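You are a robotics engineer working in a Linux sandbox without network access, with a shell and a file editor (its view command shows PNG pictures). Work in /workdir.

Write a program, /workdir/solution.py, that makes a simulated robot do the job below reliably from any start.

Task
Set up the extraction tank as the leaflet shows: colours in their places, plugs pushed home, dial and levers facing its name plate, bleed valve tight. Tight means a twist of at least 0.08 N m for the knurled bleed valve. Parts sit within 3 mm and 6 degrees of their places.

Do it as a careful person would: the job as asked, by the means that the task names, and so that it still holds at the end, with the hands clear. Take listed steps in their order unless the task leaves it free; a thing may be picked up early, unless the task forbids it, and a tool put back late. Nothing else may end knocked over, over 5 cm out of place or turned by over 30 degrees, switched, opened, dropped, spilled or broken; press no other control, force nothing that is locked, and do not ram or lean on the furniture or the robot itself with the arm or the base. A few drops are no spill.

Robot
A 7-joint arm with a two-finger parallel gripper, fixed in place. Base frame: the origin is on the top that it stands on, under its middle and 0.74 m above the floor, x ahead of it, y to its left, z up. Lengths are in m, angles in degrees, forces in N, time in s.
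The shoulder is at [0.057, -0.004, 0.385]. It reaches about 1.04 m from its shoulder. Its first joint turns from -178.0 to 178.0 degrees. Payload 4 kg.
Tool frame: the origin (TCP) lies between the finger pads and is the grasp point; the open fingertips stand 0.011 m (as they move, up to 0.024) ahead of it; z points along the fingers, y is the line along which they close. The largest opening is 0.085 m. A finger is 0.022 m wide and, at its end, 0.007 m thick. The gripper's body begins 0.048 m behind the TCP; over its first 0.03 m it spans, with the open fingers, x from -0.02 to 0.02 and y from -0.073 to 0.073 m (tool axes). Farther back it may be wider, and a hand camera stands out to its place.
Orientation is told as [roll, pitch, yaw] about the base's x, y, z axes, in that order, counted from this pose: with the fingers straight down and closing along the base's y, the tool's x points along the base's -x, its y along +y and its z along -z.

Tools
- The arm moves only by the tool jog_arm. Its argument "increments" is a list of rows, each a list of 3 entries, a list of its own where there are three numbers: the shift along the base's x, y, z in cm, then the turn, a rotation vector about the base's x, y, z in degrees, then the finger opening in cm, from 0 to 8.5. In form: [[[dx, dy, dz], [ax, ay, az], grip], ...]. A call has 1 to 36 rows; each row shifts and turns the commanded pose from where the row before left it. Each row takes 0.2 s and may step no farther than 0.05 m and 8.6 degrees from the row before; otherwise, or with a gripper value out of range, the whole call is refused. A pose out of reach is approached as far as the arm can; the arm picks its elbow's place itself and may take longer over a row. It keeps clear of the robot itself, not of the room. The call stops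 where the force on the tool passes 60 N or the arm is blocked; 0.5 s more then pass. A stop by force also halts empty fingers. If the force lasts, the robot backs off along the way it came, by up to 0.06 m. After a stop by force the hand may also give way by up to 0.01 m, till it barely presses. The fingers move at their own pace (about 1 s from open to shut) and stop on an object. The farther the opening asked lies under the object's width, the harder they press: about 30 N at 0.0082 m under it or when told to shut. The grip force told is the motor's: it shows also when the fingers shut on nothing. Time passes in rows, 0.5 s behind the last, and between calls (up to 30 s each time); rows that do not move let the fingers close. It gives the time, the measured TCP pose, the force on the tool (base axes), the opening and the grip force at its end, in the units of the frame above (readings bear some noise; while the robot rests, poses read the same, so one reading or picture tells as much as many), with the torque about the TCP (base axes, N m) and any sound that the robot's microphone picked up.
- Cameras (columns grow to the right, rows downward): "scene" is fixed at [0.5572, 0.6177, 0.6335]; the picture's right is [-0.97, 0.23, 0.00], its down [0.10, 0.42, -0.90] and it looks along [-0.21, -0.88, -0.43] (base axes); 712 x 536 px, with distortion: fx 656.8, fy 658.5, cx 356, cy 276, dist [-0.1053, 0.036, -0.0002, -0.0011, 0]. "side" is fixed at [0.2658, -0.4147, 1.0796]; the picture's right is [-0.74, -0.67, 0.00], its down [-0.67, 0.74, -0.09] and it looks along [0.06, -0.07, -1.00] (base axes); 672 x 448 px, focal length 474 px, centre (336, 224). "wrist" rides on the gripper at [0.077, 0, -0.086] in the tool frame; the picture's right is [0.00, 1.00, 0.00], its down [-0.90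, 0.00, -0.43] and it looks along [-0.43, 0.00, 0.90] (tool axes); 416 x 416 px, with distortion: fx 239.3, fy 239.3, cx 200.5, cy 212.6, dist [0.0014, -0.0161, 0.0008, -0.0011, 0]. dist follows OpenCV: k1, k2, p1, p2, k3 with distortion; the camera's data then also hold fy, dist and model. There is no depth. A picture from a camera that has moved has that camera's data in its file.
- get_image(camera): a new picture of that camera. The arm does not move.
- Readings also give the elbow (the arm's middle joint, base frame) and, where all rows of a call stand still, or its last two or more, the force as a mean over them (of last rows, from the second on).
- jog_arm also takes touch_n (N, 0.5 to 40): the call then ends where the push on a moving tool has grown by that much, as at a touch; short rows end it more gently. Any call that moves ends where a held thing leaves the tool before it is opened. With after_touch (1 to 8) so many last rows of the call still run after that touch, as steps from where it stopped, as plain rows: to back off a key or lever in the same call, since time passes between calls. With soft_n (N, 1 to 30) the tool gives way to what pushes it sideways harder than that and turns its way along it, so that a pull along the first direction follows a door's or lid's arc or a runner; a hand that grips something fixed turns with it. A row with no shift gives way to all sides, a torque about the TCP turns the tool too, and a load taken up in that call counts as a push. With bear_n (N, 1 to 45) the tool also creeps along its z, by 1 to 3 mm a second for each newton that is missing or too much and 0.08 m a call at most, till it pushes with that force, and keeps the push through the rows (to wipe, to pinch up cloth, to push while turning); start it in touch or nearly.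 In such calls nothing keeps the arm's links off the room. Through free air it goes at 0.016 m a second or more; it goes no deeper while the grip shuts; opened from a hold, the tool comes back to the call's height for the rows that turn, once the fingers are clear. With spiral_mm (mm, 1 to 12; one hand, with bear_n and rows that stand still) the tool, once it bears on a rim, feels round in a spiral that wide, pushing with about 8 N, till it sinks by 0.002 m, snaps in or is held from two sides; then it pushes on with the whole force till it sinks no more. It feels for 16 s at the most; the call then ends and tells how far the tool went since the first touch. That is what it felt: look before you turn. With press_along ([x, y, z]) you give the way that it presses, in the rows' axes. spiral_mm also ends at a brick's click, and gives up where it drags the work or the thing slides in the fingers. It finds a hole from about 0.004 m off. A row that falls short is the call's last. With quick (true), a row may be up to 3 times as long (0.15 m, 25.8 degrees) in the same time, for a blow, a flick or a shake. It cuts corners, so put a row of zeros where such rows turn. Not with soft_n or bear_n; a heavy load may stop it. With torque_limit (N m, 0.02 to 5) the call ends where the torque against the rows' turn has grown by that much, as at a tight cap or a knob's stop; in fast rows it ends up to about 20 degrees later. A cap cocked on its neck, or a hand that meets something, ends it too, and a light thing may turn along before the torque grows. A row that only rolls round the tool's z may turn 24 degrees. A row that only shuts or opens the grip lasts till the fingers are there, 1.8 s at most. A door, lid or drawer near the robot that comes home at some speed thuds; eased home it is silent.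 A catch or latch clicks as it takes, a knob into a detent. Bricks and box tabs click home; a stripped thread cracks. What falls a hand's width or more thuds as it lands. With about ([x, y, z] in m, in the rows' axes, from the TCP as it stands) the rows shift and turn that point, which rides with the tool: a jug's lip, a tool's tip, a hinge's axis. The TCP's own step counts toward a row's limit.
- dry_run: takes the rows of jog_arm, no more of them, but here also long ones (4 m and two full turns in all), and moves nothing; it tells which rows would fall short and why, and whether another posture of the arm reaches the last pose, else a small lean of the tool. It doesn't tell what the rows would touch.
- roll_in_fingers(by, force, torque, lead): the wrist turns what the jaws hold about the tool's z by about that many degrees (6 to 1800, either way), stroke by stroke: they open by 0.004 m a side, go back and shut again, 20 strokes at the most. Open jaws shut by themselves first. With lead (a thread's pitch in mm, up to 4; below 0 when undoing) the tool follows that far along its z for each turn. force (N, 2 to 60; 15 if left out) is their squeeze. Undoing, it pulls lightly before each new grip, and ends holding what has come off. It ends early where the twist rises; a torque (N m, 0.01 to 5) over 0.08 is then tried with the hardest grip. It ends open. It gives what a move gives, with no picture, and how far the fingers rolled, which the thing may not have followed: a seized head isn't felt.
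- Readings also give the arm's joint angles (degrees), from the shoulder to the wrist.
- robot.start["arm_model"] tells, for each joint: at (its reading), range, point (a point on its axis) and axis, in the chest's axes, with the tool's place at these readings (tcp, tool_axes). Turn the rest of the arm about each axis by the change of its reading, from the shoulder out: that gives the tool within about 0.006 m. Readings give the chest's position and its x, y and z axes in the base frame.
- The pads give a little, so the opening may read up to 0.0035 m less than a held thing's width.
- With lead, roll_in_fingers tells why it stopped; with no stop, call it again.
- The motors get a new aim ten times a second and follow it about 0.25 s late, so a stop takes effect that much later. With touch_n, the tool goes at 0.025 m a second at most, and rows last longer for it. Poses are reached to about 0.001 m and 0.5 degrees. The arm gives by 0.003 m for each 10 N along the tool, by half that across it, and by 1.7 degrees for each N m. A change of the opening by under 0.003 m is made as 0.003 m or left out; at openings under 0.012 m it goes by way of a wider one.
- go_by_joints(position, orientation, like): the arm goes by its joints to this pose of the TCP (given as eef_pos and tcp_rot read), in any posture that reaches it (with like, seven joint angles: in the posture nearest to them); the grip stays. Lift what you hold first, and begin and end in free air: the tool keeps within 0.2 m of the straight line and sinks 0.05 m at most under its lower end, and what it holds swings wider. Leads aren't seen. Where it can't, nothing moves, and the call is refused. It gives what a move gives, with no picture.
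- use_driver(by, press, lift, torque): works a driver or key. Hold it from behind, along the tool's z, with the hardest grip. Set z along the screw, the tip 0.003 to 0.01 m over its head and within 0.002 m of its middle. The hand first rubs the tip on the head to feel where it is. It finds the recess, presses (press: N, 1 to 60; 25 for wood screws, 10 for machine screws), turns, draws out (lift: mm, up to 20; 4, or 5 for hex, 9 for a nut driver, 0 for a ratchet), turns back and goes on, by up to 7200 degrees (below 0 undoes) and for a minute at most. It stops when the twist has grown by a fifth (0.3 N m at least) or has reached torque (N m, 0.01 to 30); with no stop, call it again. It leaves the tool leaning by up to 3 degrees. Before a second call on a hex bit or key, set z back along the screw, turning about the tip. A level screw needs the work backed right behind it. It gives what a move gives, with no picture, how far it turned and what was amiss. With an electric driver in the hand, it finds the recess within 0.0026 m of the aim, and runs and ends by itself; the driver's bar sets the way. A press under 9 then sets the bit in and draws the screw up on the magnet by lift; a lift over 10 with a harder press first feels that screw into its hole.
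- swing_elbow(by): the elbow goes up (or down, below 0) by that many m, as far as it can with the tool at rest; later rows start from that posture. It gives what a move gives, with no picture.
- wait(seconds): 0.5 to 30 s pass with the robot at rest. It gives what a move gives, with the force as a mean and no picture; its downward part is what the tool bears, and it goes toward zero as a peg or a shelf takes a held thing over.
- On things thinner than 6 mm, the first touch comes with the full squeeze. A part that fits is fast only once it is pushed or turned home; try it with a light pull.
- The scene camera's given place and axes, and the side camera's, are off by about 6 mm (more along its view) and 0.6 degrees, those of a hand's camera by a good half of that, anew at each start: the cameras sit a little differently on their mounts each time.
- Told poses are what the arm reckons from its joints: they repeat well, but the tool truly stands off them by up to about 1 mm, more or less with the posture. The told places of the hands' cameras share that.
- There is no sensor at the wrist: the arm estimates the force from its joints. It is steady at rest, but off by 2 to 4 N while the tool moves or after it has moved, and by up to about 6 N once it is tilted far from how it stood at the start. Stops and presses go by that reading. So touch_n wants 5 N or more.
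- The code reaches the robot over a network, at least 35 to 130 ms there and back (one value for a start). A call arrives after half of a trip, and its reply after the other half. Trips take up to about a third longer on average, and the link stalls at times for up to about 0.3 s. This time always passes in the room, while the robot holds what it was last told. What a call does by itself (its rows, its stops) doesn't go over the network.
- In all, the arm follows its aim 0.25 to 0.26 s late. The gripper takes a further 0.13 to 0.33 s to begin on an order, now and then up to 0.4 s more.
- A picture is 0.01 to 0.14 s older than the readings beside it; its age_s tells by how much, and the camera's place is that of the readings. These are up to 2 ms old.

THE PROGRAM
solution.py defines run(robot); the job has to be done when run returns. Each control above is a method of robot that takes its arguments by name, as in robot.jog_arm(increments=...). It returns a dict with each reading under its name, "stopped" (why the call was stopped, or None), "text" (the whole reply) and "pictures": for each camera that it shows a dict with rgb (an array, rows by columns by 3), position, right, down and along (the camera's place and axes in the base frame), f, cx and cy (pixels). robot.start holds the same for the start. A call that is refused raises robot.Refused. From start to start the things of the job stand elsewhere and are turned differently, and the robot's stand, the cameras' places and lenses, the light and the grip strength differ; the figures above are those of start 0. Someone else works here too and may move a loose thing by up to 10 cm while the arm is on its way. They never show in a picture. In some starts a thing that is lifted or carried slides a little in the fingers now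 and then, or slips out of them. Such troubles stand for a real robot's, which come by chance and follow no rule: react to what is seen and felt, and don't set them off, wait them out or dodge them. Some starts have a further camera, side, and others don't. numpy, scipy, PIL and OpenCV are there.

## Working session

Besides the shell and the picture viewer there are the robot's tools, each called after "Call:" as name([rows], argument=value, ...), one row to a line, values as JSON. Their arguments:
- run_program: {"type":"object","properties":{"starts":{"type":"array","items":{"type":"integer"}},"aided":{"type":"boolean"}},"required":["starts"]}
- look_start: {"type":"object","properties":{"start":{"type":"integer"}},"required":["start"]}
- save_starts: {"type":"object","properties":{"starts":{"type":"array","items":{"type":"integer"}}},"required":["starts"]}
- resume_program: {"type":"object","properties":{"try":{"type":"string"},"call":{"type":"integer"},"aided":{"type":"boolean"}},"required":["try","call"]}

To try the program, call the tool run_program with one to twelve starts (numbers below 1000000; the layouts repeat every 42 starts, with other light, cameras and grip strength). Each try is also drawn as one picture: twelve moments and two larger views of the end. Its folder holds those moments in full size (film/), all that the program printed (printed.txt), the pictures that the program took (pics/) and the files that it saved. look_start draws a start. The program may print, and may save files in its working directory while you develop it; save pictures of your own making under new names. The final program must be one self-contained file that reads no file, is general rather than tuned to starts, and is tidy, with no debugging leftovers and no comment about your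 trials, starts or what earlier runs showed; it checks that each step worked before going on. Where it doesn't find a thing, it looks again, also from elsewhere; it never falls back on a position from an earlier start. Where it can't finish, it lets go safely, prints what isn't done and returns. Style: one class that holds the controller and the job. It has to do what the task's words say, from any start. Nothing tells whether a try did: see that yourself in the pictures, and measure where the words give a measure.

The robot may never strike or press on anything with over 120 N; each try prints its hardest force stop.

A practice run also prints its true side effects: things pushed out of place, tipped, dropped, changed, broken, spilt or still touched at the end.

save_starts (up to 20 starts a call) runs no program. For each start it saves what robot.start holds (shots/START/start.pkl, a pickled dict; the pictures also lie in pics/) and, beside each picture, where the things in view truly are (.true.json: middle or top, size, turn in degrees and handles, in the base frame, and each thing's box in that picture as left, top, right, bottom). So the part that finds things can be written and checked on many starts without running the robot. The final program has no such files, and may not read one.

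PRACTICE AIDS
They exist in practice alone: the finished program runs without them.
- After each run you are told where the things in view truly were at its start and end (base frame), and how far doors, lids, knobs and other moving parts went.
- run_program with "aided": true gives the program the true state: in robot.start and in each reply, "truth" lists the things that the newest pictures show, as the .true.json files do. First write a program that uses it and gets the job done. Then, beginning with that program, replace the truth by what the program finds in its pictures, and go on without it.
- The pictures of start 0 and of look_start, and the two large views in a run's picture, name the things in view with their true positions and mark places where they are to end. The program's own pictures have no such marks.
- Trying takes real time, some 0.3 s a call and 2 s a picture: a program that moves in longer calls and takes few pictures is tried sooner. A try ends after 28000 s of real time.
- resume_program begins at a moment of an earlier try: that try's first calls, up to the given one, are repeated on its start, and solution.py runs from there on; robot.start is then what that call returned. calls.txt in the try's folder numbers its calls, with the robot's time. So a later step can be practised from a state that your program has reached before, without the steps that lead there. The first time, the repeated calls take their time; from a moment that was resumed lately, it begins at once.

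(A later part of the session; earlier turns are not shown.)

```bash
cd /workdir; ls; wc -l src/*.py; ls dev | tr '\n' ' '; cat dev/mk.sh; cat dev/spy.py
```

```text
dev
pics
runs
shots
solution.py
src
src_013
src_014
src_016
src_026
start0
viz
   106 src/a_geom.py
   187 src/a_shape.py
    54 src/b_cam.py
   160 src/b_fit.py
   245 src/b_search.py
   148 src/c_kin.py
   137 src/c_parts.py
   201 src/c_plan.py
   171 src/d_motion.py
   293 src/e_see.py
   398 src/f_job.py
  2100 total
D_new.pkl base.py calib_small.py collect.py cut.sh dims.py dims2.py dims3.py edit.py explore.py ins.py leaf.py lib.py lib2.py mk.sh models.py mont.py moves.py pecks.sh rep.py sh.sh show.py spy.py store.pkl store0.pkl store1.pkl survey.py t1.py t10.py t11.py t12.py t13.py t14.py t15.py t16.py t17.py t18.py t19.py t2.py t20.py t21.py t22.py t23.py t24.py t25.py t26.py t27.py t28.py t29.py t3.py t30.py t31.py t4.py t5.py t6.py t7.py t8.py t9.py t_big.py t_cal.py t_he.py t_moves.py t_plate.py t_reach.py t_reach2.py t_scene.py t_small.py truth.py x1.py x_probe.py #!/bin/bash
cd /workdir; cat src/*.py dev/spy.py $@ > solution.py; python -c "import ast;ast.parse(open('solution.py').read())" && python -m pyflakes solution.py 2>/dev/null | grep -v "imported\|redefinition"; true


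import pickle,time,traceback,os
np.set_printoptions(precision=1,suppress=True,linewidth=200)
import re
def brief(t):
    t=re.sub(r'; the commanded pose (is now the measured one|now lies on the row.s line, as far along as the tool got)','',t)
    for a,b in (('the force on the tool changed by as much as was asked','TOUCH'),('it sank and bears again, or is held from two sides','SANK'),('the tool went since the first touch','went'),('stopped in row','stop'),('mean force','mF')): t=t.replace(a,b)
    return t[:300]
class Spy:
    def __init__(s,r,n=0): s.r=r; s.start=r.start; s.Refused=r.Refused; s.n=n; s.log=open('log.txt','w'); s.last=r.start; s.truth=[]; s.job=None; os.makedirs('v',exist_ok=True)
    def say(s,*a): print(*a,file=s.log,flush=True)
    def __getattr__(s,n):
        def f(**kw):
            try: r=getattr(s.r,n)(**kw)
            except s.Refused as e: s.say('REFUSED',n,e); raise
            s.n+=1
            if r.get('truth'): s.truth=r['truth']
            if 'eef_pos' in r:
                s.last=r
                if n=='go_by_joints' and np.linalg.norm(np.subtract(kw['position'],r['eef_pos']))>0.005: s.say('  OFF',s.n,np.subtract(r['eef_pos'],kw['position'])*1000,np.array(kw['like']),np.array(r['joint angles']),brief(r['text'].split('\n')[0]))
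                if n!='go_by_joints' or r['stopped']:
                    o=' '.join('%s=%s'%(k[:5],v) for k,v in kw.items() if k not in('increments','press_along','position','orientation','like'))
                    d=np.sum([q[0] for q in kw['increments']],0)*10 if 'increments' in kw else ''
                    extra=[l for l in r['text'].split('\n') if not l.startswith(('clock','eef_pos','tcp_rot','wrist_','width','grip_f','joint','elbow','chest','truth'))]
                    s.say('    %d %.0fs'%(s.n,r['clock']),n[:4],d,o or '','p',np.array(r['eef_pos'])*1000,'F',np.array(r['wrist_force']),'M',np.array(r['wrist_torque'])*100,'w%.1f g%.0f'%(r['width']*1000,r['grip_force']),brief(' '.join(extra)))
            if n=='roll_in_fingers': s.say('    ROLL',{k:v for k,v in r.items() if k not in ('pictures','text','truth','joint angles','elbow','chest position','chest axes')})
            if n=='get_image':
                pickle.dump(dict(pic=r['pictures'][kw['camera']],truth=r.get('truth'),state=snapshot(s.job,True)),open('v/%04d.pkl'%s.n,'wb'))
            return r
        return f
def snapshot(j,light=False):
    return dict(things={n:(t.T,t.in_hand,t.merit) for n,t in j.things.items()},mount=j.mount,camera_offsets=list(j.camera_offsets),cast=j.cast,top=None if light else j.top,assembly=[t.name for t in j.assembly],held=j.held and j.held.name,opening=j.opening,aim=j.aim,tool=j.tool,width=j.width,joints=j.joints,arm=j.arm,fast=[n for n,t in j.things.items() if t.fast],extra={},grip=j.held and (j.held.imprint and dict(points=j.held.imprint.points,tangents=j.held.imprint.tangents),j.held.hung))
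def restore(j,d):
    j.things={n:make_thing({**BODIES,'stand':STAND,'wall':WALL,'unseen':UNSEEN}[n],T,n) for n,(T,h,m) in d['things'].items()}
    for n,(T,h,m) in d['things'].items(): j.things[n].in_hand=h; j.things[n].merit=m
    for n in d.get('fast',()): j.things[n].fast=True
    j.assembly=[j.things[n] for n in d['assembly']]; j.held=d['held'] and j.things[d['held']]
    for k in ('mount','camera_offsets','cast','top','opening','aim'): setattr(j,k,d[k])
    if d.get('grip') and d['grip'][0]: j.held.imprint=SimpleNamespace(**{**vars(j.held.body),**d['grip'][0],'boxes':[],'rods':[]}); j.held.hung=d['grip'][1]
TRUE={'board':'cartridge board','tank':'extraction tank','lid':'teal tank lid','rack':'white tube rack','gauge':'vacuum gauge','valve':'knurled bleed valve'}
def true_error(spy,t):
    w=t.name.split(); key=TRUE.get(t.name) or ('white stopcock' if w[0]=='stopcock' else w[0]+(' collection tube' if w[-1]=='tube' else ' sorbent cartridge'))
    c=[q for q in spy.truth if q['name']==key]
    if not c: return ''
    mid=spot(t.T,(t.body.corners.min(0)+t.body.corners.max(0))/2); q=min(c,key=lambda q:np.linalg.norm(mid-q['centre']))
    return 'err %s tilt %.0f/%s yaw %.1f/%s'%((mid-q['centre'])*1000,between(t.T[:3,2],EZ),q['tilt'],heading(t.T[:3,0]),q['yaw'])
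def traced(name,before=None,after=None):
    f=getattr(TankJob,name)
    def g(j,*a,**k):
        if before: before(j,*a,**k)
        r=f(j,*a,**k)
        if after: after(j,r,*a,**k)
        return r
    setattr(TankJob,name,g)
def snap(j,tag):
    j.robot.say('SNAP',j.robot.n,tag,'cpu %.0f'%time.process_time()); pickle.dump(snapshot(j),open('v/s%04d.pkl'%j.robot.n,'wb'))
def describe(j,m,t,*a):
    if m is None: return j.robot.say(' choose none')
    t=m.thing; a=t.T@m.grip; b=goals_of(m.site)[m.goal]@m.grip
    j.robot.say(' choose',t.name,'flat'*m.hold.flat,'->',m.site.base.name if m.site.base else 'ground','cost %.1f w%.1f pick%.0f place%.0f cam%s'%(m.cost,m.hold.width/MM,between(a[:3,2],-EZ),between(b[:3,2],-EZ),'+' if b[2,0]>0 else '-'),'tip',spot(m.grip,[0,0,finger_reach(m.hold.width)])/MM)
traced('search',after=lambda j,r,n,v,*a,**k:j.robot.say('  search',j.robot.n,n,len(v),r,'%.2f'%j.things[n].merit if r else '',true_error(j.robot,j.things[n]) if r else ''))
traced('confirm',after=lambda j,r,t,v:j.robot.say('  confirm',j.robot.n,t.name,len(v),r,'%.2f'%t.merit,true_error(j.robot,t)))
traced('calibrate_on_board',after=lambda j,r,v:j.robot.say('  mount',(inverse(CAMERA)@j.mount)[:3,3]/MM,rotvec((inverse(CAMERA)@j.mount)[:3,:3]).round(2).tolist(),len(r),true_error(j.robot,j.things['board'])))
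traced('look_at',after=lambda j,r,*a,**k:r or j.robot.say('  LOOK FAILED',a[:2]))
traced('travel',after=lambda j,r,*a,**k:r or j.robot.say('  TRAVEL FAILED'))
traced('look_closely',before=lambda j,t:snap(j,'locate '+t.name))
traced('hunt',before=lambda j,n:j.robot.say(' HUNT',n))
traced('choose',after=describe)
traced('grasp',after=lambda j,r,*a:j.robot.say(' take',r))
traced('shove',before=lambda j,t:snap(j,'shove'),after=lambda j,r,*a:j.robot.say(' shove',r))
traced('sits_at',after=lambda j,r,t,s:j.robot.say(' sits_at',t.name,r,'%.2f'%t.merit,true_error(j.robot,t),'yaw off %.1f'%wrap(heading(t.T[:3,0])-heading(goals_of(s)[0,:3,0]))))
traced('lower',before=lambda j,m:(snap(j,'lower'),j.robot.say('  goal',j.tool_for(m)[:3,3]/MM),pickle.dump((m.grip,m.hold,m.goal,m.site.frames,(m.site.depth,m.site.sinks),m.site.push,m.site.screwed,m.site.base and m.site.base.name),open('v/m%04d.pkl'%j.robot.n,'wb'))))
traced('touch_down',after=lambda j,r,*a:j.robot.say('  peck %.1f'%(r/MM)))
traced('drag',before=lambda j,t,c:j.robot.say(' DRAG',t.name,rotvec(c[:3,:3]),(spot(c,t.T[:3,3])-t.T[:3,3])/MM))
traced('memorise_load',after=lambda j,r:j.robot.say('  grip',j.robot.n,len(j.held.imprint.points),true_error(j.robot,j.held)))
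traced('install',before=lambda j,n,s:snap(j,'install '+n))
traced('look_over',after=lambda j,r:(snap(j,'over'),j.robot.say('FINAL',final_errors(j))))
def final_errors(j):
    T={}
    for cam in ('scene',):
        for q in j.robot.truth+(j.robot.r.get_image(camera=cam).get('truth') or []): T[q['name'],tuple(np.round(q['centre'],2))]=q
    T=list(T.values()); tk=[q for q in T if q['name']=='extraction tank']
    if not tk: return ''
    out=[]; tk=tk[0]; F=frame(turn(EZ,tk['yaw']),[*tk['centre'][:2],0]); F=F@frame(turn(EZ,180*(F[:3,0]@j.things['tank'].T[:3,0]<0))); L=F@frame(p=[0,0,.065])
    for n,s in j.sites().items():
        t=j.things[n]; w=n.split(); key=TRUE.get(n) or ('white stopcock' if w[0]=='stopcock' else w[0]+(' collection tube' if w[-1]=='tube' else ' sorbent cartridge'))
        G={'tank':F,'rack':F@frame(p=[0,0,.01]),'lid':L}[s.base.name]@s.frames[0]; mid=spot(G,(t.body.corners.min(0)+t.body.corners.max(0))/2); c=[q for q in T if q['name']==key]
        if not c: continue
        q=min(c,key=lambda q:np.linalg.norm(mid-q['centre'])); a=0 if t.body.round else wrap(q['yaw']-heading(F[:3,0])); a=(a+90)%180-90 if n=='rack' else a
        out.append('%s %.1f/%d'%(w[0][0]+w[-1][:2],np.linalg.norm(mid-q['centre'])/MM,round(a))+('t%d'%q['tilt'] if q['tilt']>1 else ''))
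    return ' '.join(out)
traced('put',after=lambda j,r,*a,**k:j.robot.say(' put',r))
def b5(j,t,v): j._t=t.T
traced('touch_up',before=b5,after=lambda j,r,t,v:j.robot.say('  touch_up',t.name,(t.T-j._t)[:2,3]/MM,'sup %.2f'%support(t,v,j.besides(t)),true_error(j.robot,t)))
def b4(j): j._h=j.held.in_hand
traced('check_load',before=b4,after=lambda j,r:j.robot.say('  load',j.robot.n,'%.2f'%j.held.merit,'slid',(spot(j.held.in_hand,j.held.body.middle)-spot(j._h,j.held.body.middle))/MM,rotvec(j.held.in_hand[:3,:3]@j._h[:3,:3].T),true_error(j.robot,j.held)))
def resumed(robot,run,call):
    spy=Spy(robot,call); arm=pickle.load(open('/workdir/runs/%s/v/s%04d.pkl'%(run,call),'rb'))
    robot.start.setdefault('arm_model',None)
    j=TankJob.__new__(TankJob); j.robot=spy; spy.job=j; j.arm=arm['arm']; j.chance=np.random.default_rng(0); restore(j,arm); j.dead_ends=[]; j.set_aside=[]; j.laid=False; j.force=0; j.close_views=[]; j.tool,j.width,j.joints=arm['tool'],arm['width'],arm['joints']
    m=None; p='/workdir/runs/%s/v/m%04d.pkl'%(run,call)
    if os.path.exists(p):
        g,w,goal,fr,depth,push,screwed,base=pickle.load(open(p,'rb')); j.held.hold=w; m=SimpleNamespace(grip=g,hold=w,goal=goal,site=make_site(base and j.things[base],fr,*depth,0,push,screwed))
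    return j,m
def guarded(j,f):
    try: f()
    except Exception: j.robot.say(traceback.format_exc()); print(traceback.format_exc().strip().split('\n')[-1][-100:])
    snap(j,'end')
def run(robot):
    spy=Spy(robot); j=spy.job=TankJob(spy); guarded(j,j.work)
```

```bash
cd /workdir; cat src/f_job.py | head -520
```

```text
    # ------------------------------------------------------------ choosing moves

    def ground_for(self, thing):
        """Bare places on the table, in easy reach, where a thing may lie as it does; a raised lever is laid down."""
        axis, body = thing.T[:3, 2], thing.body
        rest = from_rotvec(swing(axis, axis * [1, 1, 0] if body.small else EZ)) @ thing.T[:3, :3]
        if body is STOPCOCK and -0.96 < rest[2, 1] < -0.2:
            rest = axes(rest[:, 2], np.cross(unit(rest[:, 1] * [1, 1, 0]) + 0.33 * EZ, rest[:, 2]))
        if thing is self.held and body.small:
            rests = turn(EY, np.arange(-45, 46, 5)) @ DOWN @ thing.in_hand[:3, :3]
            rest = rests[np.abs(rests[:, 2, 2]).argmin()]
        points = (body.points[::max(1, len(body.points) // 80)] - body.middle) @ rest.T
        steps = np.arange(-0.7, 0.71, 0.02)
        places = field(steps, steps, 0.5 * MM + (-points[:, 2].min() if body.small else body.middle[2]))
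        places = places[(np.abs(np.linalg.norm(places, axis=1) - 0.53) < 0.15) & (bare_round(self.top, places) > 0.04)]
        poses = frame(turn(EZ, np.arange(0, 360, 20)), places[:, None]).reshape(-1, 4, 4)
        spare = bare_round(self.top, carry(poses, points)).min(1)
        poses, spare = poses[spare > 0.01], spare[spare > 0.01]
        spare = np.minimum(spare, clearance(placed(np.c_[points, 0 * points[:, 0]], poses), self.besides(thing), False))
        costs = 30 * np.linalg.norm(poses[:, :3, 3] - middle_of(thing), axis=1) + 500 * np.maximum(0.03 - spare, 0)
        best = spread_out(np.c_[poses[:, :2, 3], 0.1 * poses[:, :2, 0]], -costs - 999 * (spare < 0.01), 0.03, 80)
        poses, costs = poses[best] @ frame(rest, -rest @ body.middle), costs[best]
        for k, T in enumerate(poses):
            length = T[:3, 2 if body.small else 0]
            picks = frame(axes(-EZ - length * body.small, np.array([length, -length])), spot(T, body.middle) + 0.01 * EZ)
            room = clearance(placed(hand_balls(0.05), picks), self.besides(thing), False)
            costs[k] += min(min(2 * self.strain(pick) + 1000 * max(0.02 - r, 0), 30) for pick, r in zip(picks, room))
        return make_site(None, poses, costs=costs - costs.min(initial=999))

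    def berths_for(self, thing):
        """The board's free holes in which a small thing can stand, away from where it is."""
        board, depth = self.things["board"], (thing.body.berth_depth - 4) * MM
        taken = [other.T[:3, 3] for other in self.loose() if stands(other)]
        holes = [h for radius in thing.body.berths for h in holes_for(board, radius * MM)
                 if all(np.linalg.norm((place - spot(board.T, h[:3, 3]))[:2]) > 0.008 for place in taken)]
        return make_site(board, shifted(all_round(holes, 20), 4 * MM * EZ), depth, depth / 2) if holes else None

    def choose(self, thing, site, fresh):
        """The next move: a thing to its site, to a hole of the board or to a better place, or a neighbour out of its way."""
        upright = thing.body.small and stands(thing) and not self.held
        berths = self.berths_for(thing) if thing.body.small and not (upright and site) else None
        ground = self.ground_for(thing) if self.held or fresh and not upright else None
        easy, hard = ((site, 30), (berths, 42), (ground, 45)), ((site, 60), (berths, 80), (ground, 80), (site, 90))

        def first(options, others):
            moves = (place and best_move(self.arm, thing, place, others, worst, self.strain) for place, worst in options)
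            return next(filter(None, moves), None)

        others = self.besides(thing)
        move = first(easy, others)
        if move or self.held or not site:
            return move or first(hard, others)
        near = sorted((t for t in self.loose() if t is not thing and t.name not in self.set_aside and apart(t, thing) < 0.03),
                      key=lambda t: apart(t, thing))
        for options in (easy, hard):
            move = options is hard and first(hard, others)
            if move:
                return move
            for group in [[t] for t in near] + [near] * (len(near) > 1):
                if first(options, [other for other in others if not any(other is t for t in group)]):
                    move = next(filter(None, (self.choose(t, None, True) for t in group)), None)
                    if move:
                        return move
        return None

    # ------------------------------------------------------------ taking and placing

    def come_over(self, T, up=EZ):
        """Takes the open hand to a little above a pose; tells whether it got there."""
        aboves = shifted(T, np.array([0.05, 0.065, 0.08, 0.1, 0.12])[:, None] * up)
        clear = hand_room(aboves, WIDE, self.obstacles()) > 0.012
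        if clear.any() and self.travel(aboves[clear][0]):
            return True
        self.dead_ends.append(T)
        return False

    def shove(self, thing):
        """Turns a large thing that no grip reaches with the shut fingers; tells whether there was a way."""
        shove = best_shove(self.arm, thing, self.besides(thing), self.strain)
        if shove and self.come_over(shove[0]) and self.touch_up(thing, [self.shoot()]):
            start, stroke = shove
            self.set_opening(0)
            self.line(shifted(start, 0.015 * EZ))
            if not self.line(start, 2.5 * MM, touch_n=10)["stopped"]:
                self.line(shifted(start, stroke), 4 * MM, touch_n=20)
            self.line(shifted(self.aim, 0.05 * EZ - 0.1 * stroke))
            self.set_opening(WIDE)
            self.hunt(thing.name)
        return bool(shove)

    def grasp(self, move):
        """Shuts the fingers on a thing, and tells whether they have it."""
        thing, hold = move.thing, move.hold
        up = thing.T[:3, 2] if stands(thing) else EZ
        planned = thing.T @ move.grip
        if not self.come_over(planned, up):
            return False
        view = self.shoot()
        there = self.confirm(thing, self.close_views + [view]) and merit(thing, [view], self.besides(thing)) > 0.45
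        pick = thing.T @ move.grip
        if not there or np.any(np.greater(gap(planned, pick), (4 * MM if thing.body.small else 6 * MM, 9))):
            return False
        if hold.flat:
            pick = frame(axes(pick[:3, 2], np.cross(pick[:3, 1] * [1, 1, 0], pick[:3, 2])), pick[:3, 3] - 3 * MM * EZ)
        pick = above_table(pick, hold.width)
        self.set_opening(hold.width + 2 * GAP)
        self.line(shifted(pick, 0.015 * up))
        self.line(shifted(pick, -4 * MM * hold.flat * EZ), 2 * MM, touch_n=8 if hold.flat else 10)
        arrived = gap(self.tool, pick)[0] < 3.5 * MM
        if arrived:
            self.set_opening(hold.width - 0.009)
        if not (arrived and -4 * MM < self.width - hold.width < 2 * MM):
            self.dead_ends.append(pick)
            self.let_go(hold.width, up)
            return False
        self.held, thing.hold = thing, hold
        thing.in_hand = inverse(self.tool) @ thing.T
        thing.in_hand[1] = inverse(move.grip)[1]
        thing.in_hand[:3, :3] = Rotation.from_matrix(thing.in_hand[:3, :3]).as_matrix()
        self.memorise_load()
        return True

    def lift(self):
        """Draws the held thing off its place."""
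        up = self.held.T[:3, 2] if stands(self.held) else EZ
        self.line(shifted(self.aim, 0.012 * up), 3 * MM)
        self.line(shifted(self.aim, 0.023 * up))

    def let_go(self, width, up=EZ):
        """Opens the fingers and draws them off."""
        if self.held:
            self.held.in_hand, self.held = None, None
        self.set_opening(max(width, self.width) + 2 * GAP - MM)
        self.line(shifted(self.aim, 0.01 * up), 5 * MM)
        self.line(shifted(self.aim, 0.04 * up))
        self.set_opening(WIDE)

    def tool_for(self, move):
        """The tool's pose that has the held thing at its goal."""
        return goals_of(move.site)[move.goal] @ inverse(self.held.in_hand)

    def base_in_place(self, move):
        """Carries the load high over the assembly to where its base shows, and tells whether that is still there."""
        self.line(self.aloft(self.aim))
        above = self.aloft(self.tool_for(move))
        if not self.held.body.small:
            above = min((shifted(above, aside * above[:3, 1] + 0.02 * EZ) for aside in (-0.09, 0.09)), key=self.strain)
        return self.travel(above) and self.touch_up(move.site.base, [self.shoot()])

    def put(self, move, wary=False):
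        """Takes the held thing to its goal and lets go of it there; tells whether it got there.

        If wary, it turns back where the goal's base doesn't show in its place.
        """
        site = move.site
        if self.is_fitted(site.base) and not self.base_in_place(move) and wary:
            return False
        if not self.travel(shifted(self.tool_for(move), (site.depth + 0.02) * EZ)):
            self.dead_ends.append(self.tool_for(move))
            return False
        view = self.check_load()
        if site.base and self.held.body.small and not self.touch_up(site.base, [view]) and wary:
            return False
        if self.lower(move):
            self.let_go(move.hold.width)
            return True
        self.rise_over(self.tool_for(move), site.depth + 0.02)
        self.check_load()
        return False

    def rise_over(self, T, height):
        """Goes straight up, if the tool is less than so high above a pose."""
        rise = T[2, 3] + height - self.aim[2, 3]
        if rise > 3 * MM:
            self.line(shifted(self.aim, rise * EZ), 6 * MM)

    def touch_down(self, T, depth):
        """Comes down to a pose in a hole so deep, making up for the arm's lag; the result is the height of the touch."""
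        self.rise_over(T, depth + 0.02)
        self.line(shifted(T, (depth + 0.016) * EZ), 0.01)
        T = shifted(T, (T - self.tool)[:3, 3] * [1, 1, 0])
        self.line(shifted(T, (depth + 0.014) * EZ))
        self.line(shifted(T, -2 * MM * EZ), 2 * MM, touch_n=8)
        return self.tool[2, 3] - T[2, 3]

    def push_home(self):
        """Pushes the held plug down in stages, keeping the hand on its line; tells whether it snapped in."""
        start = self.tool
        for _ in range(7):
            if self.held.fast or self.force > 33:
                break
            self.line(shifted(self.aim, (start - self.tool)[:3, 3] * [1, 1, 0] - 5 * MM * EZ), 2 * MM)
        self.line(self.tool, 6 * MM)
        return self.held.fast

    def find_hole(self, T, site):
        """Touches down at and round a pose till the held thing sinks in, and a plug goes home; tells whether it did."""
        heights, rim, grip = [], site.depth, self.held.in_hand
        for offset in PECKS:
            if len(heights) in (1, 7):
                self.rise_over(T, site.depth + 0.02)
                self.check_load()
                if gap(grip, self.held.in_hand)[0] > 1.5 * MM:
                    return False
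            heights.append(self.touch_down(shifted(T, offset), site.depth))
            inside, deepest = max([rim] + heights * self.held.body.small) - site.sinks, np.argmin(heights)
            if heights[deepest] < min(inside, heights[-1]):
                heights[deepest] = self.touch_down(shifted(T, PECKS[deepest]), site.depth)
            if self.held.fast or heights[deepest] < inside:
                if not site.push or self.push_home():
                    return True
                rim = heights[deepest]
                heights = [min(height, rim) for height in heights]
        return False

    def lower(self, move):
        """Lowers the held thing into its place by feel, and makes it fast there; tells whether that worked."""
        site, T = move.site, self.tool_for(move)
        if site.base is None:
            if self.touch_down(T, 0) > 3 * MM:
                self.line(shifted(T, -2 * MM * EZ), 2 * MM, touch_n=8)
        elif not self.find_hole(T, site):
            return False
        if site.screwed:
            self.screw_in()
        return True

    def screw_in(self):
        """Turns the held thing down its thread till it is tight."""
        thing = self.held
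        thing.in_hand, self.held = None, None
        for _ in range(5):
            self.aim = None
            reply = self.note(self.robot.roll_in_fingers(by=1800, force=15, torque=0.12, lead=1))
            thing.fast = bool(reply["stopped"]) or reply["fingers rolled"] < 200
            if thing.fast:
                break

    def carry_out(self, move):
        """Makes a move, trying again while the thing is in the hand; the move that was made is the result, if any."""
        thing = move.thing
        if not self.grasp(move):
            return None
        self.lift()
        for misses in range(6):
            if self.put(move, wary=not misses):
                return move
            if move.site.base is not None:
                self.locate(move.site.base.name)
            move = self.choose(thing, move.site if misses < 3 and move.site.base else None, False)
            if move is None:
                break
        raise Stuck(f"can't put the {thing.name} down")

    def drag(self, thing, change):
        """Grips a thing that is in its place and moves it a little without lifting it; tells whether there was a grip."""
        move = best_move(self.arm, thing, make_site(None, thing.T), self.besides(thing), 90, self.strain)
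        if move and self.grasp(move):
            old = thing.T
            self.line(change @ self.aim, 4 * MM)
            self.let_go(move.hold.width)
            self.follow(thing, old)
        return bool(move)

    def draw_nearer(self, site):
        """Slides the assembly by its lid till the hand can stand straight over a site; tells whether that was wanted."""
        tank, over = self.things["tank"], frame(DOWN, goals_of(site)[0, :3, 3] + 0.075 * EZ)
        far, bearing, _ = field(np.arange(0.01, 0.14, 0.005), np.arange(-60, 61, 10), 0).T
        shifts = far[:, None] * (turn(EZ, heading(self.arm.shoulder - over[:3, 3]) + bearing) @ EX)
        others = [other for other in self.obstacles() if not self.is_fitted(other)]
        room = clearance(placed(body_balls(TANK), shifted(tank.T, shifts)), others, False)
        costs = far + 10 * np.maximum(0.01 - room, 0) + 9 * ~in_reach(self.arm, shifted(over, shifts))
        return not in_reach(self.arm, over) and self.drag(self.locate("lid"), frame(p=shifts[costs.argmin()]))

    # ------------------------------------------------------------ the steps

    def sits_at(self, thing, site):
        """Whether the close views show a thing at a site, about as well as anywhere else."""
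        goals, others = goals_of(site), self.besides(thing)
        goal = goals[np.argmax(goals[:, :3, 0] @ thing.T[:3, 0])]
        trial = make_thing(thing.body, goal)
        fit(trial, self.close_views, others, [0.1, 0.1, 0.1, 0.1, 0.1, 3], (2, 2))
        score = merit(trial, self.close_views, others)
        if score > max(thing.merit - 0.12, 0.55):
            thing.T, thing.merit = trial.T, score
        turned = max(between(goal[:3, k], thing.T[:3, k]) for k in ([2] if thing.body.round else [0, 2]))
        return thing.merit > 0.55 and np.linalg.norm(spot(goal, thing.body.middle) - middle_of(thing)) < 3 * MM and turned < 5

    def is_home(self, name, site):
        """Looks for a thing, and tells whether it is at its site, and fast there if it has to be."""
        for _ in range(3):
            thing = self.things.get(name)
            seen = thing and self.look_closely(thing)
            if thing and np.linalg.norm(middle_of(thing) - spot(goals_of(site)[0], thing.body.middle)) < 0.03:
                self.touch_up(site.base, self.close_views)
                if self.sits_at(thing, site) or thing.fast:
                    return thing.fast or not (site.push or site.screwed)
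            if seen:
                return False
            self.hunt(name)
        raise Stuck(f"can't make out the {name}")

    def advance(self, thing, site):
        """Does the next thing that brings a part nearer to its site; tells whether there was anything to do."""
        move = self.choose(thing, site, not self.laid) or self.laid and self.choose(thing, site, True)
        if site.screwed and not (move and move.site is site) and self.draw_nearer(site):
            return True
        if not move:
            return not thing.body.small and self.shove(thing)
        if move.thing is thing:
            move = self.carry_out(move)
            self.laid = move.site.base is None if move else self.laid
        else:
            name = move.thing.name
            move = self.choose(self.locate(name), None, True)
            if not move or self.carry_out(move):
                self.set_aside.append(name)
                self.locate(name)
        return True

    def install(self, name, site):
        """Brings a thing to its site, and sees that it is there and faces the right way."""
        self.laid, self.set_aside, turns = False, [], 0
        for _ in range(14):
            try:
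                if not self.is_home(name, site):
                    if self.advance(self.things[name], site):
                        continue
                    break
                thing, turns = self.things[name], turns + 1
                askew = wrap(heading(goals_of(site)[0, :3, 0]) - heading(thing.T[:3, 0]))
                about = frame(turn(EZ, askew), thing.T[:3, 3]) @ frame(p=-thing.T[:3, 3])
                if thing.body.round or not site.push or abs(askew) < 3.5 or turns > 2 or not self.drag(thing, about):
                    return
            except Slipped:
                thing = self.held
                self.let_go(thing.hold.width)
                thing.T = shifted(thing.T, -middle_of(thing)[2] * EZ)
                self.hunt(thing.name)
        raise Stuck(f"the {name} isn't in its place")

    def sites(self):
        """The steps of the leaflet: each part with its site."""
        def at(*place):
            return frame(p=np.array(place) * MM)

        tank, rack, lid = (self.things[name] for name in ("tank", "rack", "lid"))
        return {
            "rack": make_site(tank, all_round(at(0, 0, 10), 180), 0.062, 0.049),
            **{f"{c} tube": make_site(rack, all_round(at(x, 0, 4)), 0.026, 0.013) for c, x in zip(COLOURS, ROW)},
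            "lid": make_site(tank, at(0, 0, 65), 0.008, 0.004),
            "gauge": make_site(lid, at(-66, 33, 19.7), 0.0105, 0.004, push=True),
            "valve": make_site(lid, all_round(at(66, 33, 20)), 0.01, 0.0035, screwed=True),
            **{f"stopcock {k + 1}": make_site(lid, at(x, 0, 21), 0.0085, 0.0013, push=True) for k, x in enumerate(ROW)},
            **{f"{c} cartridge": make_site(lid, all_round(at(x, 0, 47.5)), 0.009, 0.0026, push=True) for c, x in zip(COLOURS, ROW)}}

    def assemble(self):
        """Fits the parts in the leaflet's order."""
        tank = self.things["tank"]
        for name, site in self.sites().items():
            self.install(name, site)
            thing = self.things[name]
            self.assembly.append(thing)
            if thing.body.small:
                thing.T = goals_of(site)[0]
            else:
                yaw = heading(thing.T[:3, 0]) + 180 * (thing.T[:3, 0] @ tank.T[:3, 0] < 0)
                thing.T = frame(turn(EZ, yaw), [*thing.T[:2, 3], goals_of(site)[0, 2, 3]])

    def look_over(self):
        """Pictures the finished work, and sees that the parts on the lid are still there."""
        lid = self.locate("lid")
        views = self.close_views + self.look_at(middle_of(lid), 0.22, (35, 45), side=EZ - lid.T[:3, 1])
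        for thing in self.assembly:
            if thing.fast and merit(thing, views, self.besides(thing)) < 0.3:
                raise Stuck(f"the {thing.name} doesn't show in its place")

    def withdraw(self):
        """Sets down what is still held, and takes the hand up and clear."""
        with suppress(Slipped):
            move = self.held and self.choose(self.held, None, False)
            if self.held and not (move and self.put(move)):
                self.line(shifted(self.aim, -self.aim[2, 3] * EZ), 5 * MM, touch_n=8)
        if self.held:
            self.let_go(self.width)
        self.line(pulled_in(self.arm, shifted(self.aim, 0.08 * EZ)))

    def work(self):
        """Does the job, or prints what is left of it."""
        try:
            self.survey()
            self.assemble()
            self.look_over()
            print("The extraction tank is set up.")
        except (Stuck, self.robot.Refused) as trouble:
            left = [name for name in ("rack", "lid", *SMALL_THINGS) if not self.is_fitted(self.things.get(name))]
            print(f"Not done: {trouble}. Not fitted: {', '.join(left) or 'nothing'}.")
        self.withdraw()
```

```bash
cd /workdir; cat src/e_see.py
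```

```text
    # ------------------------------------------------------------ looking

    def shoot(self):
        """Takes a picture with the hand camera; the load is blanked out."""
        picture = self.robot.get_image(camera="wrist")["pictures"]["wrist"]
        told = told_camera(picture)
        self.camera_offsets.append(told[:3, 3] - spot(self.tool, CAMERA[:3, 3]))
        self.tool = shifted(told, -np.median(self.camera_offsets, 0)) @ inverse(CAMERA)
        if self.held:
            self.held.T = self.tool @ self.held.in_hand
        view = make_view(picture, self.tool, self.mount, self.width)
        view.maps = colour_maps(view, self.cast)
        return without(view, [self.held]) if self.held else view

    def outlooks(self, tilts):
        """Turns of the camera to choose from, and the line along which each is to see its target.

        The target is seen past a load, and a large load is kept level.
        """
        if self.held:
            yaw, aside, _ = field(np.arange(0, 360, 30), [-0.62, 0.62], 0).T
            R = self.tool[:3, :3] @ self.mount[:3, :3]
            down = swing(R[:, 2], -EZ) * self.held.body.small
            R = turn(EZ, yaw) @ from_rotvec(unit(down) * max(np.linalg.norm(down) - 25, 0)) @ R
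            return R, unit(R[:, :, 2] + aside[:, None] / (1 + self.held.body.small) * R[:, :, 0] - 0.25 * R[:, :, 1])
        tilt, bearing, spin = field(tilts, np.arange(0, 360, 30), np.arange(0, 360, 30)).T
        R = (turn(EZ, bearing) @ turn(EY, 180 - tilt) @ turn(EZ, spin))[(tilt > 0) | (bearing == 0)]
        return R @ turn(EX, -8), R[:, :, 2]

    def look_at(self, point, distance, tilts=(0, 15, 30), unlike=(), side=None, yaw=None, thing=None):
        """Pictures a point or thing, if possible from a side, at a yaw or unlike other views: a list of one or none."""
        R, sight = self.outlooks(tilts)
        tools = frame(R, point - (distance + 0.08 * bool(self.held)) * sight) @ inverse(self.mount)
        cost = 0.25 * np.linalg.norm(rotvec(tools[:, :3, :3] @ self.tool[:3, :3].T), axis=1)
        cost += 100 * np.linalg.norm(tools[:, :3, 3] - self.tool[:3, 3], axis=1)
        cost += 1.5 * np.maximum(between(tools[:, :3, 2], -EZ) - 35, 0)
        for view in unlike:
            cost += 3 * np.maximum(38 - between(sight, point - view.T[:3, 3]), 0)
        if side is not None:
            cost += between(-sight, side)
        if yaw is not None:
            cost += np.abs(wrap(lean_and_yaw(tools[:, :3, :3])[1] - yaw))
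        if thing is not None and thing.body.small:
            eyes, which = np.unique((point - distance * sight).round(4), axis=0, return_inverse=True)
            cost += 120 * np.array([hidden_share(thing, self.besides(thing), eye) for eye in eyes])[which.ravel()]
        tries = 0
        for k in np.argsort(cost + 1000 * ~in_reach(self.arm, tools))[:200]:
            if self.load_room(tools[k:k + 1])[0] >= FREE and self.good_postures(tools[k])[1].min(initial=999) < 60:
                if self.travel(tools[k]):
                    return [self.shoot()]
                tries += 1
                if tries == 4:
                    break
        return []

    def search(self, name, views, centre, radius, least=0.72, fallen=False):
        """Searches the views for a thing round a centre, and tells whether it is plain to see."""
        thing, body = self.things.get(name), BODIES[name]
        others = [other for other in self.besides(thing) if not (self.is_fitted(thing) and self.is_fitted(other))]
        found = []
        for breadth in (5, 16) if views else ():
            found += candidates(tumbled(body) if fallen else body, views, others, centre, radius, self.top, self.chance, breadth)[:1]
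            if not found or not 0.4 < found[0].merit < 1:
                break
        best = max(found, key=lambda t: t.merit, default=None)
        if best is None or best.merit < least:
            return False
        thing = self.things.setdefault(name, make_thing(body, best.T, name))
        old, thing.T, thing.merit = thing.T, best.T, best.merit
        if thing.body.round:
            thing.T = frame(from_rotvec(swing(old[:3, 2], best.T[:3, 2])) @ old[:3, :3], best.T[:3, 3])
        if thing.body.twofold and thing.T[:3, 0] @ old[:3, 0] < 0:
            thing.T = thing.T @ frame(turn(EZ, 180))
        self.follow(thing, old)
        return True

    def is_fitted(self, thing):
        return any(member is thing for member in self.assembly)

    def follow(self, thing, old):
        """Moves the rest of the assembly along with a member that has a new pose."""
        if self.is_fitted(thing):
            change = thing.T @ inverse(old)
            for member in self.assembly:
                member.T = member.T if member is thing else change @ member.T

    def survey(self):
        """Finds all the things of the job, and how the camera sits on the hand."""
        ahead = table_heading(self.robot.start["pictures"]["scene"])
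        self.line(shifted(self.aim, max(0.34 - self.aim[2, 3], 0) * EZ), 0.04)
        self.things["unseen"] = make_thing(UNSEEN, frame())
        targets = [turn(EZ, ahead + aside) @ EX * reach for reach, aside in
                   ((0.58, 0), (0.78, -8), (0.42, 22), (0.62, -28), (0.75, 18), (0.4, -20), (0.6, 40))]
        views = []

        def find_from_above(names):
            while True:
                if len(views) >= 3:
                    self.cast = colour_cast(views)
                    for view in views:
                        view.T, view.maps = view.tool @ self.mount, colour_maps(view, self.cast)
                    self.top = table_top(views)
                    unseen = self.things.pop("unseen", None)
                    names = [n for n in names if not self.search(
                        n, views, turn(EZ, ahead) @ EX * 0.55, 0.6, 0.8 if targets else 0.6)]
                    if unseen and "leaflet" not in self.things:
                        self.things["unseen"] = unseen
                    if not names:
                        return
                if not targets:
                    raise Stuck(f"can't find the {names[0]}")
                point = targets.pop(0)
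                views.extend(self.look_at(point, 0.49, (0, 15, 25), side=EZ - unit(point) * (np.linalg.norm(point) - 0.5)))

        find_from_above(["leaflet", "board"])
        along = heading(self.things["board"].T[:3, 0])
        along += 90 * round(wrap(heading(self.things["leaflet"].T[:3, 0]) - along) / 90)
        self.things["wall"] = make_thing(WALL, frame(turn(EZ, along)), "wall")
        near = self.calibrate_on_board(views)
        find_from_above(["leaflet", "tank", "lid", "rack"])
        self.find_small_things(near)
        self.find_name_plate()

    def calibrate_on_board(self, far_views):
        """Pictures the board from all round with the hand turned; the views are the result."""
        board, views = self.things["board"], []
        centre, ahead = middle_of(board), heading(board.T[:3, 3])
        for yaw, bearing, distance in ((20, 0, 0.33), (80, 90, 0.25), (140, 135, 0.3), (-160, 180, 0.25),
                                       (-100, 270, 0.3), (-40, 315, 0.25)):
            out = turn(EZ, ahead + bearing) @ EX
            views += self.look_at(centre + 0.04 * out, distance, (10, 20, 30), side=EZ + 0.4 * out, yaw=ahead + yaw)
        own_view = SimpleNamespace(**vars(views[0]))
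        own_view.image, own_view.free = np.median([v.image for v in views + far_views], 0), np.ones_like(own_view.free)
        fingers, steps = make_thing(FINGERS, own_view.tool), np.arange(-10, 10, 0.6) * MM
        seen = slide_onto_edges(fingers, own_view, field(steps, steps, 1.5 * steps[::2]) @ own_view.T[:3, :3].T)
        first, trials = inverse(seen.T) @ own_view.T, []
        while len(trials) < 6 or len(trials) < 60 and max(trial[0] for trial in trials) < 0.5:
            off = self.chance.normal(size=3) * [MM, MM, 0] * min(3 + len(trials) / 2, 10)
            trial = make_thing(BOARD, board.T @ frame(turn(EZ, 180 * len(trials)), off))
            mount = calibrate(views + far_views, trial, first, own_view, fingers)
            trials.append((support(trial, views, []), trial.T, mount))
        _, board.T, self.mount = max(trials, key=lambda trial: trial[0])
        for view in views:
            view.T = view.tool @ self.mount
        return views

    def find_small_things(self, views):
        """Searches the board and the table round it, with more views as long as something is missing."""
        centre = self.things["board"].T[:3, 3]
        for bearings in ((), (0, 120, 240), (60, 180, 300)):
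            for bearing in bearings:
                views = views + self.look_at(centre + turn(EZ, bearing) @ EX * 0.15, 0.27)
            for name in SMALL_THINGS:
                if name not in self.things:
                    self.search(name, views, centre, 0.3)
            if all(name in self.things for name in SMALL_THINGS):
                return

    def find_name_plate(self):
        """Turns the tank's frame so that its name plate is on the -y side."""
        tank, contrast = self.locate("tank"), 0
        for side in (1, -1) * 3:
            views = self.look_at(middle_of(tank), 0.25, (30, 40), side=EZ + side * tank.T[:3, 1])
            if views and self.confirm(tank, views):
                contrast += plate_side(tank, views)
            else:
                self.locate("tank")
            if abs(contrast) > 0.4:
                tank.T = tank.T @ frame(turn(EZ, 180 * (contrast < 0)))
                self.assembly.append(tank)
                return
        raise Stuck("can't see the name plate")

    def confirm(self, thing, views):
        """Fits a thing to close views, and tells whether they show it about where it was."""
        others, old = self.besides(thing), thing.T
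        slack = thing.body.slack * (0.6 if thing.body.small else 0.4)
        if self.is_fitted(thing):
            slack[2:5] = 0.001
        fit(thing, views, others, slack)
        thing.merit = hop(thing, views, others, slack, self.chance, 5)
        if thing.merit < (0.6 if thing.body.small else 0.7):
            thing.T = old
            return thing.body.small and self.search(thing.name, views, middle_of(thing) * [1, 1, 0], 0.06, 0.75)
        self.follow(thing, old)
        if thing.body.small and thing.merit < 1.0:
            self.search(thing.name, views, middle_of(thing) * [1, 1, 0], 0.06, thing.merit + 0.03)
        lowest = carry(thing.T, thing.body.points)[:, 2].min()
        if thing.body.small and abs(lowest) < 2.5 * MM:
            thing.T = shifted(thing.T, -lowest * EZ)
        return True

    def check_round(self, centre, radius, views, but):
        """Sees that the things round a place are still where they were."""
        for other in self.besides(but):
            if other.name not in BODIES or self.is_fitted(other) and (other.body is not TANK or self.is_fitted(but)):
                continue
            if other.body.small and np.linalg.norm(middle_of(other) - centre) < radius:
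                if not self.confirm(other, views):
                    self.search(other.name, views, centre * [1, 1, 0], 0.15, 0.8)
            elif not other.body.small and distance_to(other.body, spot(inverse(other.T), centre)) < radius / 2:
                if not self.touch_up(other, views):
                    self.search(other.name, views, middle_of(other) * [1, 1, 0], 0.13, 0.9)

    def hunt(self, name):
        """Searches for a thing that isn't where it was: round that place, then all over the table."""
        thing = self.things.get(name)
        if self.is_fitted(thing):
            thing = self.things["lid" if self.is_fitted(self.things["lid"]) else "tank"]
            name = thing.name
        last = middle_of(thing or self.things["board"]) * [1, 1, 0]
        level = thing.T[2, 3] if self.is_fitted(thing) else 0
        steps = np.arange(-0.9, 0.91, 0.2)
        places = field(steps, steps, 0)
        places = places[(inset(self.top, places) > 0) & (np.abs(np.linalg.norm(places, axis=1) - 0.55) < 0.35)
                        & (carry(inverse(self.things["leaflet"].T), places)[:, 2] > 0)]
        for centre in [last, *places[np.argsort(np.linalg.norm(places - last, axis=1))]]:
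            views = []
            for _ in range(3 if centre is last else 2):
                views += self.look_at(centre + level * EZ, 0.3, unlike=views, yaw=lean_and_yaw(self.tool[:3, :3])[1] + 60)
            found = self.search(name, views, centre + level * EZ, 0.22)
            if name in ("lid", "rack") and not self.is_fitted(thing):
                found |= self.search(name, views, centre, 0.15, thing.merit + 0.05 if found else 0.72, fallen=True)
            if found:
                self.check_round(centre, 0.13, views, self.things[name])
                return
        raise Stuck(f"can't find the {name}")

    def look_closely(self, thing):
        """Finds a thing's pose, and that of its loose neighbours, from two close views; tells whether it is there."""
        distance = 0.17 if thing.body.small else 0.23
        front = 2 * EZ - thing.T[:3, 1] if thing.body is GAUGE else None
        views = self.look_at(middle_of(thing), distance, (15, 25), side=front, thing=thing)
        views += self.look_at(middle_of(thing), distance, (15, 25, 35), unlike=views, thing=thing)
        self.close_views = views
        if not (views and self.confirm(thing, views)):
            return False
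        self.check_round(middle_of(thing), 0.08, views, thing)
        return True

    def locate(self, name):
        """The thing of that name, with its pose from close views, wherever it has got to."""
        for _ in range(3):
            if name in self.things and self.look_closely(self.things[name]):
                return self.things[name]
            self.hunt(name)
        raise Stuck(f"can't make out the {name}")

    def loose(self):
        return [t for t in self.things.values() if t.body.small and not self.is_fitted(t) and t is not self.held]

    def view_of_load(self, view):
        """The same picture with the load showing; the fingers hide nothing of a small one."""
        free = np.ones_like(view.free) if self.held.body.small else hand_mask(view.lens, self.mount, self.width)
        return SimpleNamespace(**{**vars(view), "free": free})

    def memorise_load(self):
        """Pictures the thing that has just been gripped, and notes where its edges are."""
        view, thing = self.view_of_load(self.shoot()), self.held
        fit(thing, [view], self.besides(thing), SNUG, (2, 2), axes(thing.T[:3, 2], self.tool[:3, 1]))
        thing.in_hand, thing.hung = inverse(self.tool) @ thing.T, -self.tool[2, :3]
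        thing.imprint = imprint(thing, view, self.besides(thing))

    def check_load(self):
        """Pictures the held thing and finds whether it has slid in the fingers; the view past it is the result."""
        past, thing = self.shoot(), self.held
        view, basis = self.view_of_load(past), axes(middle_of(thing) - past.T[:3, 3], self.tool[:3, 1])

        def attempt(shift, twist, slack, reaches):
            ghost = make_thing(thing.imprint, self.tool @ frame(turn(EY, twist), shift) @ thing.in_hand)
            fit(ghost, [view], [], slack, reaches, basis)
            return support(ghost, [view], [], 4) - 5 * np.linalg.norm(shift) - 0.004 * abs(twist), ghost.T

        downs = unit(np.array([thing.hung, -self.tool[2, :3]]) * [1, 0, 1])
        loose = [0.4, 1, 0.2 if thing.body.small else 1, 3, 1, 1]
        thing.merit, _ = attempt(np.zeros(3), 0, SNUG, (2, 2))
        trials = [attempt(far * MM * down, twist, loose, (4, 3, 2, 2, 1.5)) for down in downs[:1 + (between(*downs) > 15)]
                  for far in (0, 3, 6, 9, 12, 16) for twist in (0, -7, 7, -15, 15)]
        score, T = max(trials, key=lambda trial: trial[0])
        if score > max(1.35 * thing.merit, 0.45):
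            thing.T, thing.in_hand, thing.merit = T, inverse(self.tool) @ T, score
        thing.hung = downs[1]
        return without(past, [thing])

    def touch_up(self, thing, views):
        """Corrects a standing thing's place by the little that its visible edges tell; tells whether it is there."""
        old, others = thing.T, self.besides(thing)
        fit(thing, views, others, [0.5, 0.5, 0.001, 0.001, 0.001, 0.2], (3, 2, 2))
        there = support(thing, views, others) > 0.27
        thing.T = thing.T if there else old
        self.follow(thing, old)
        return there
```

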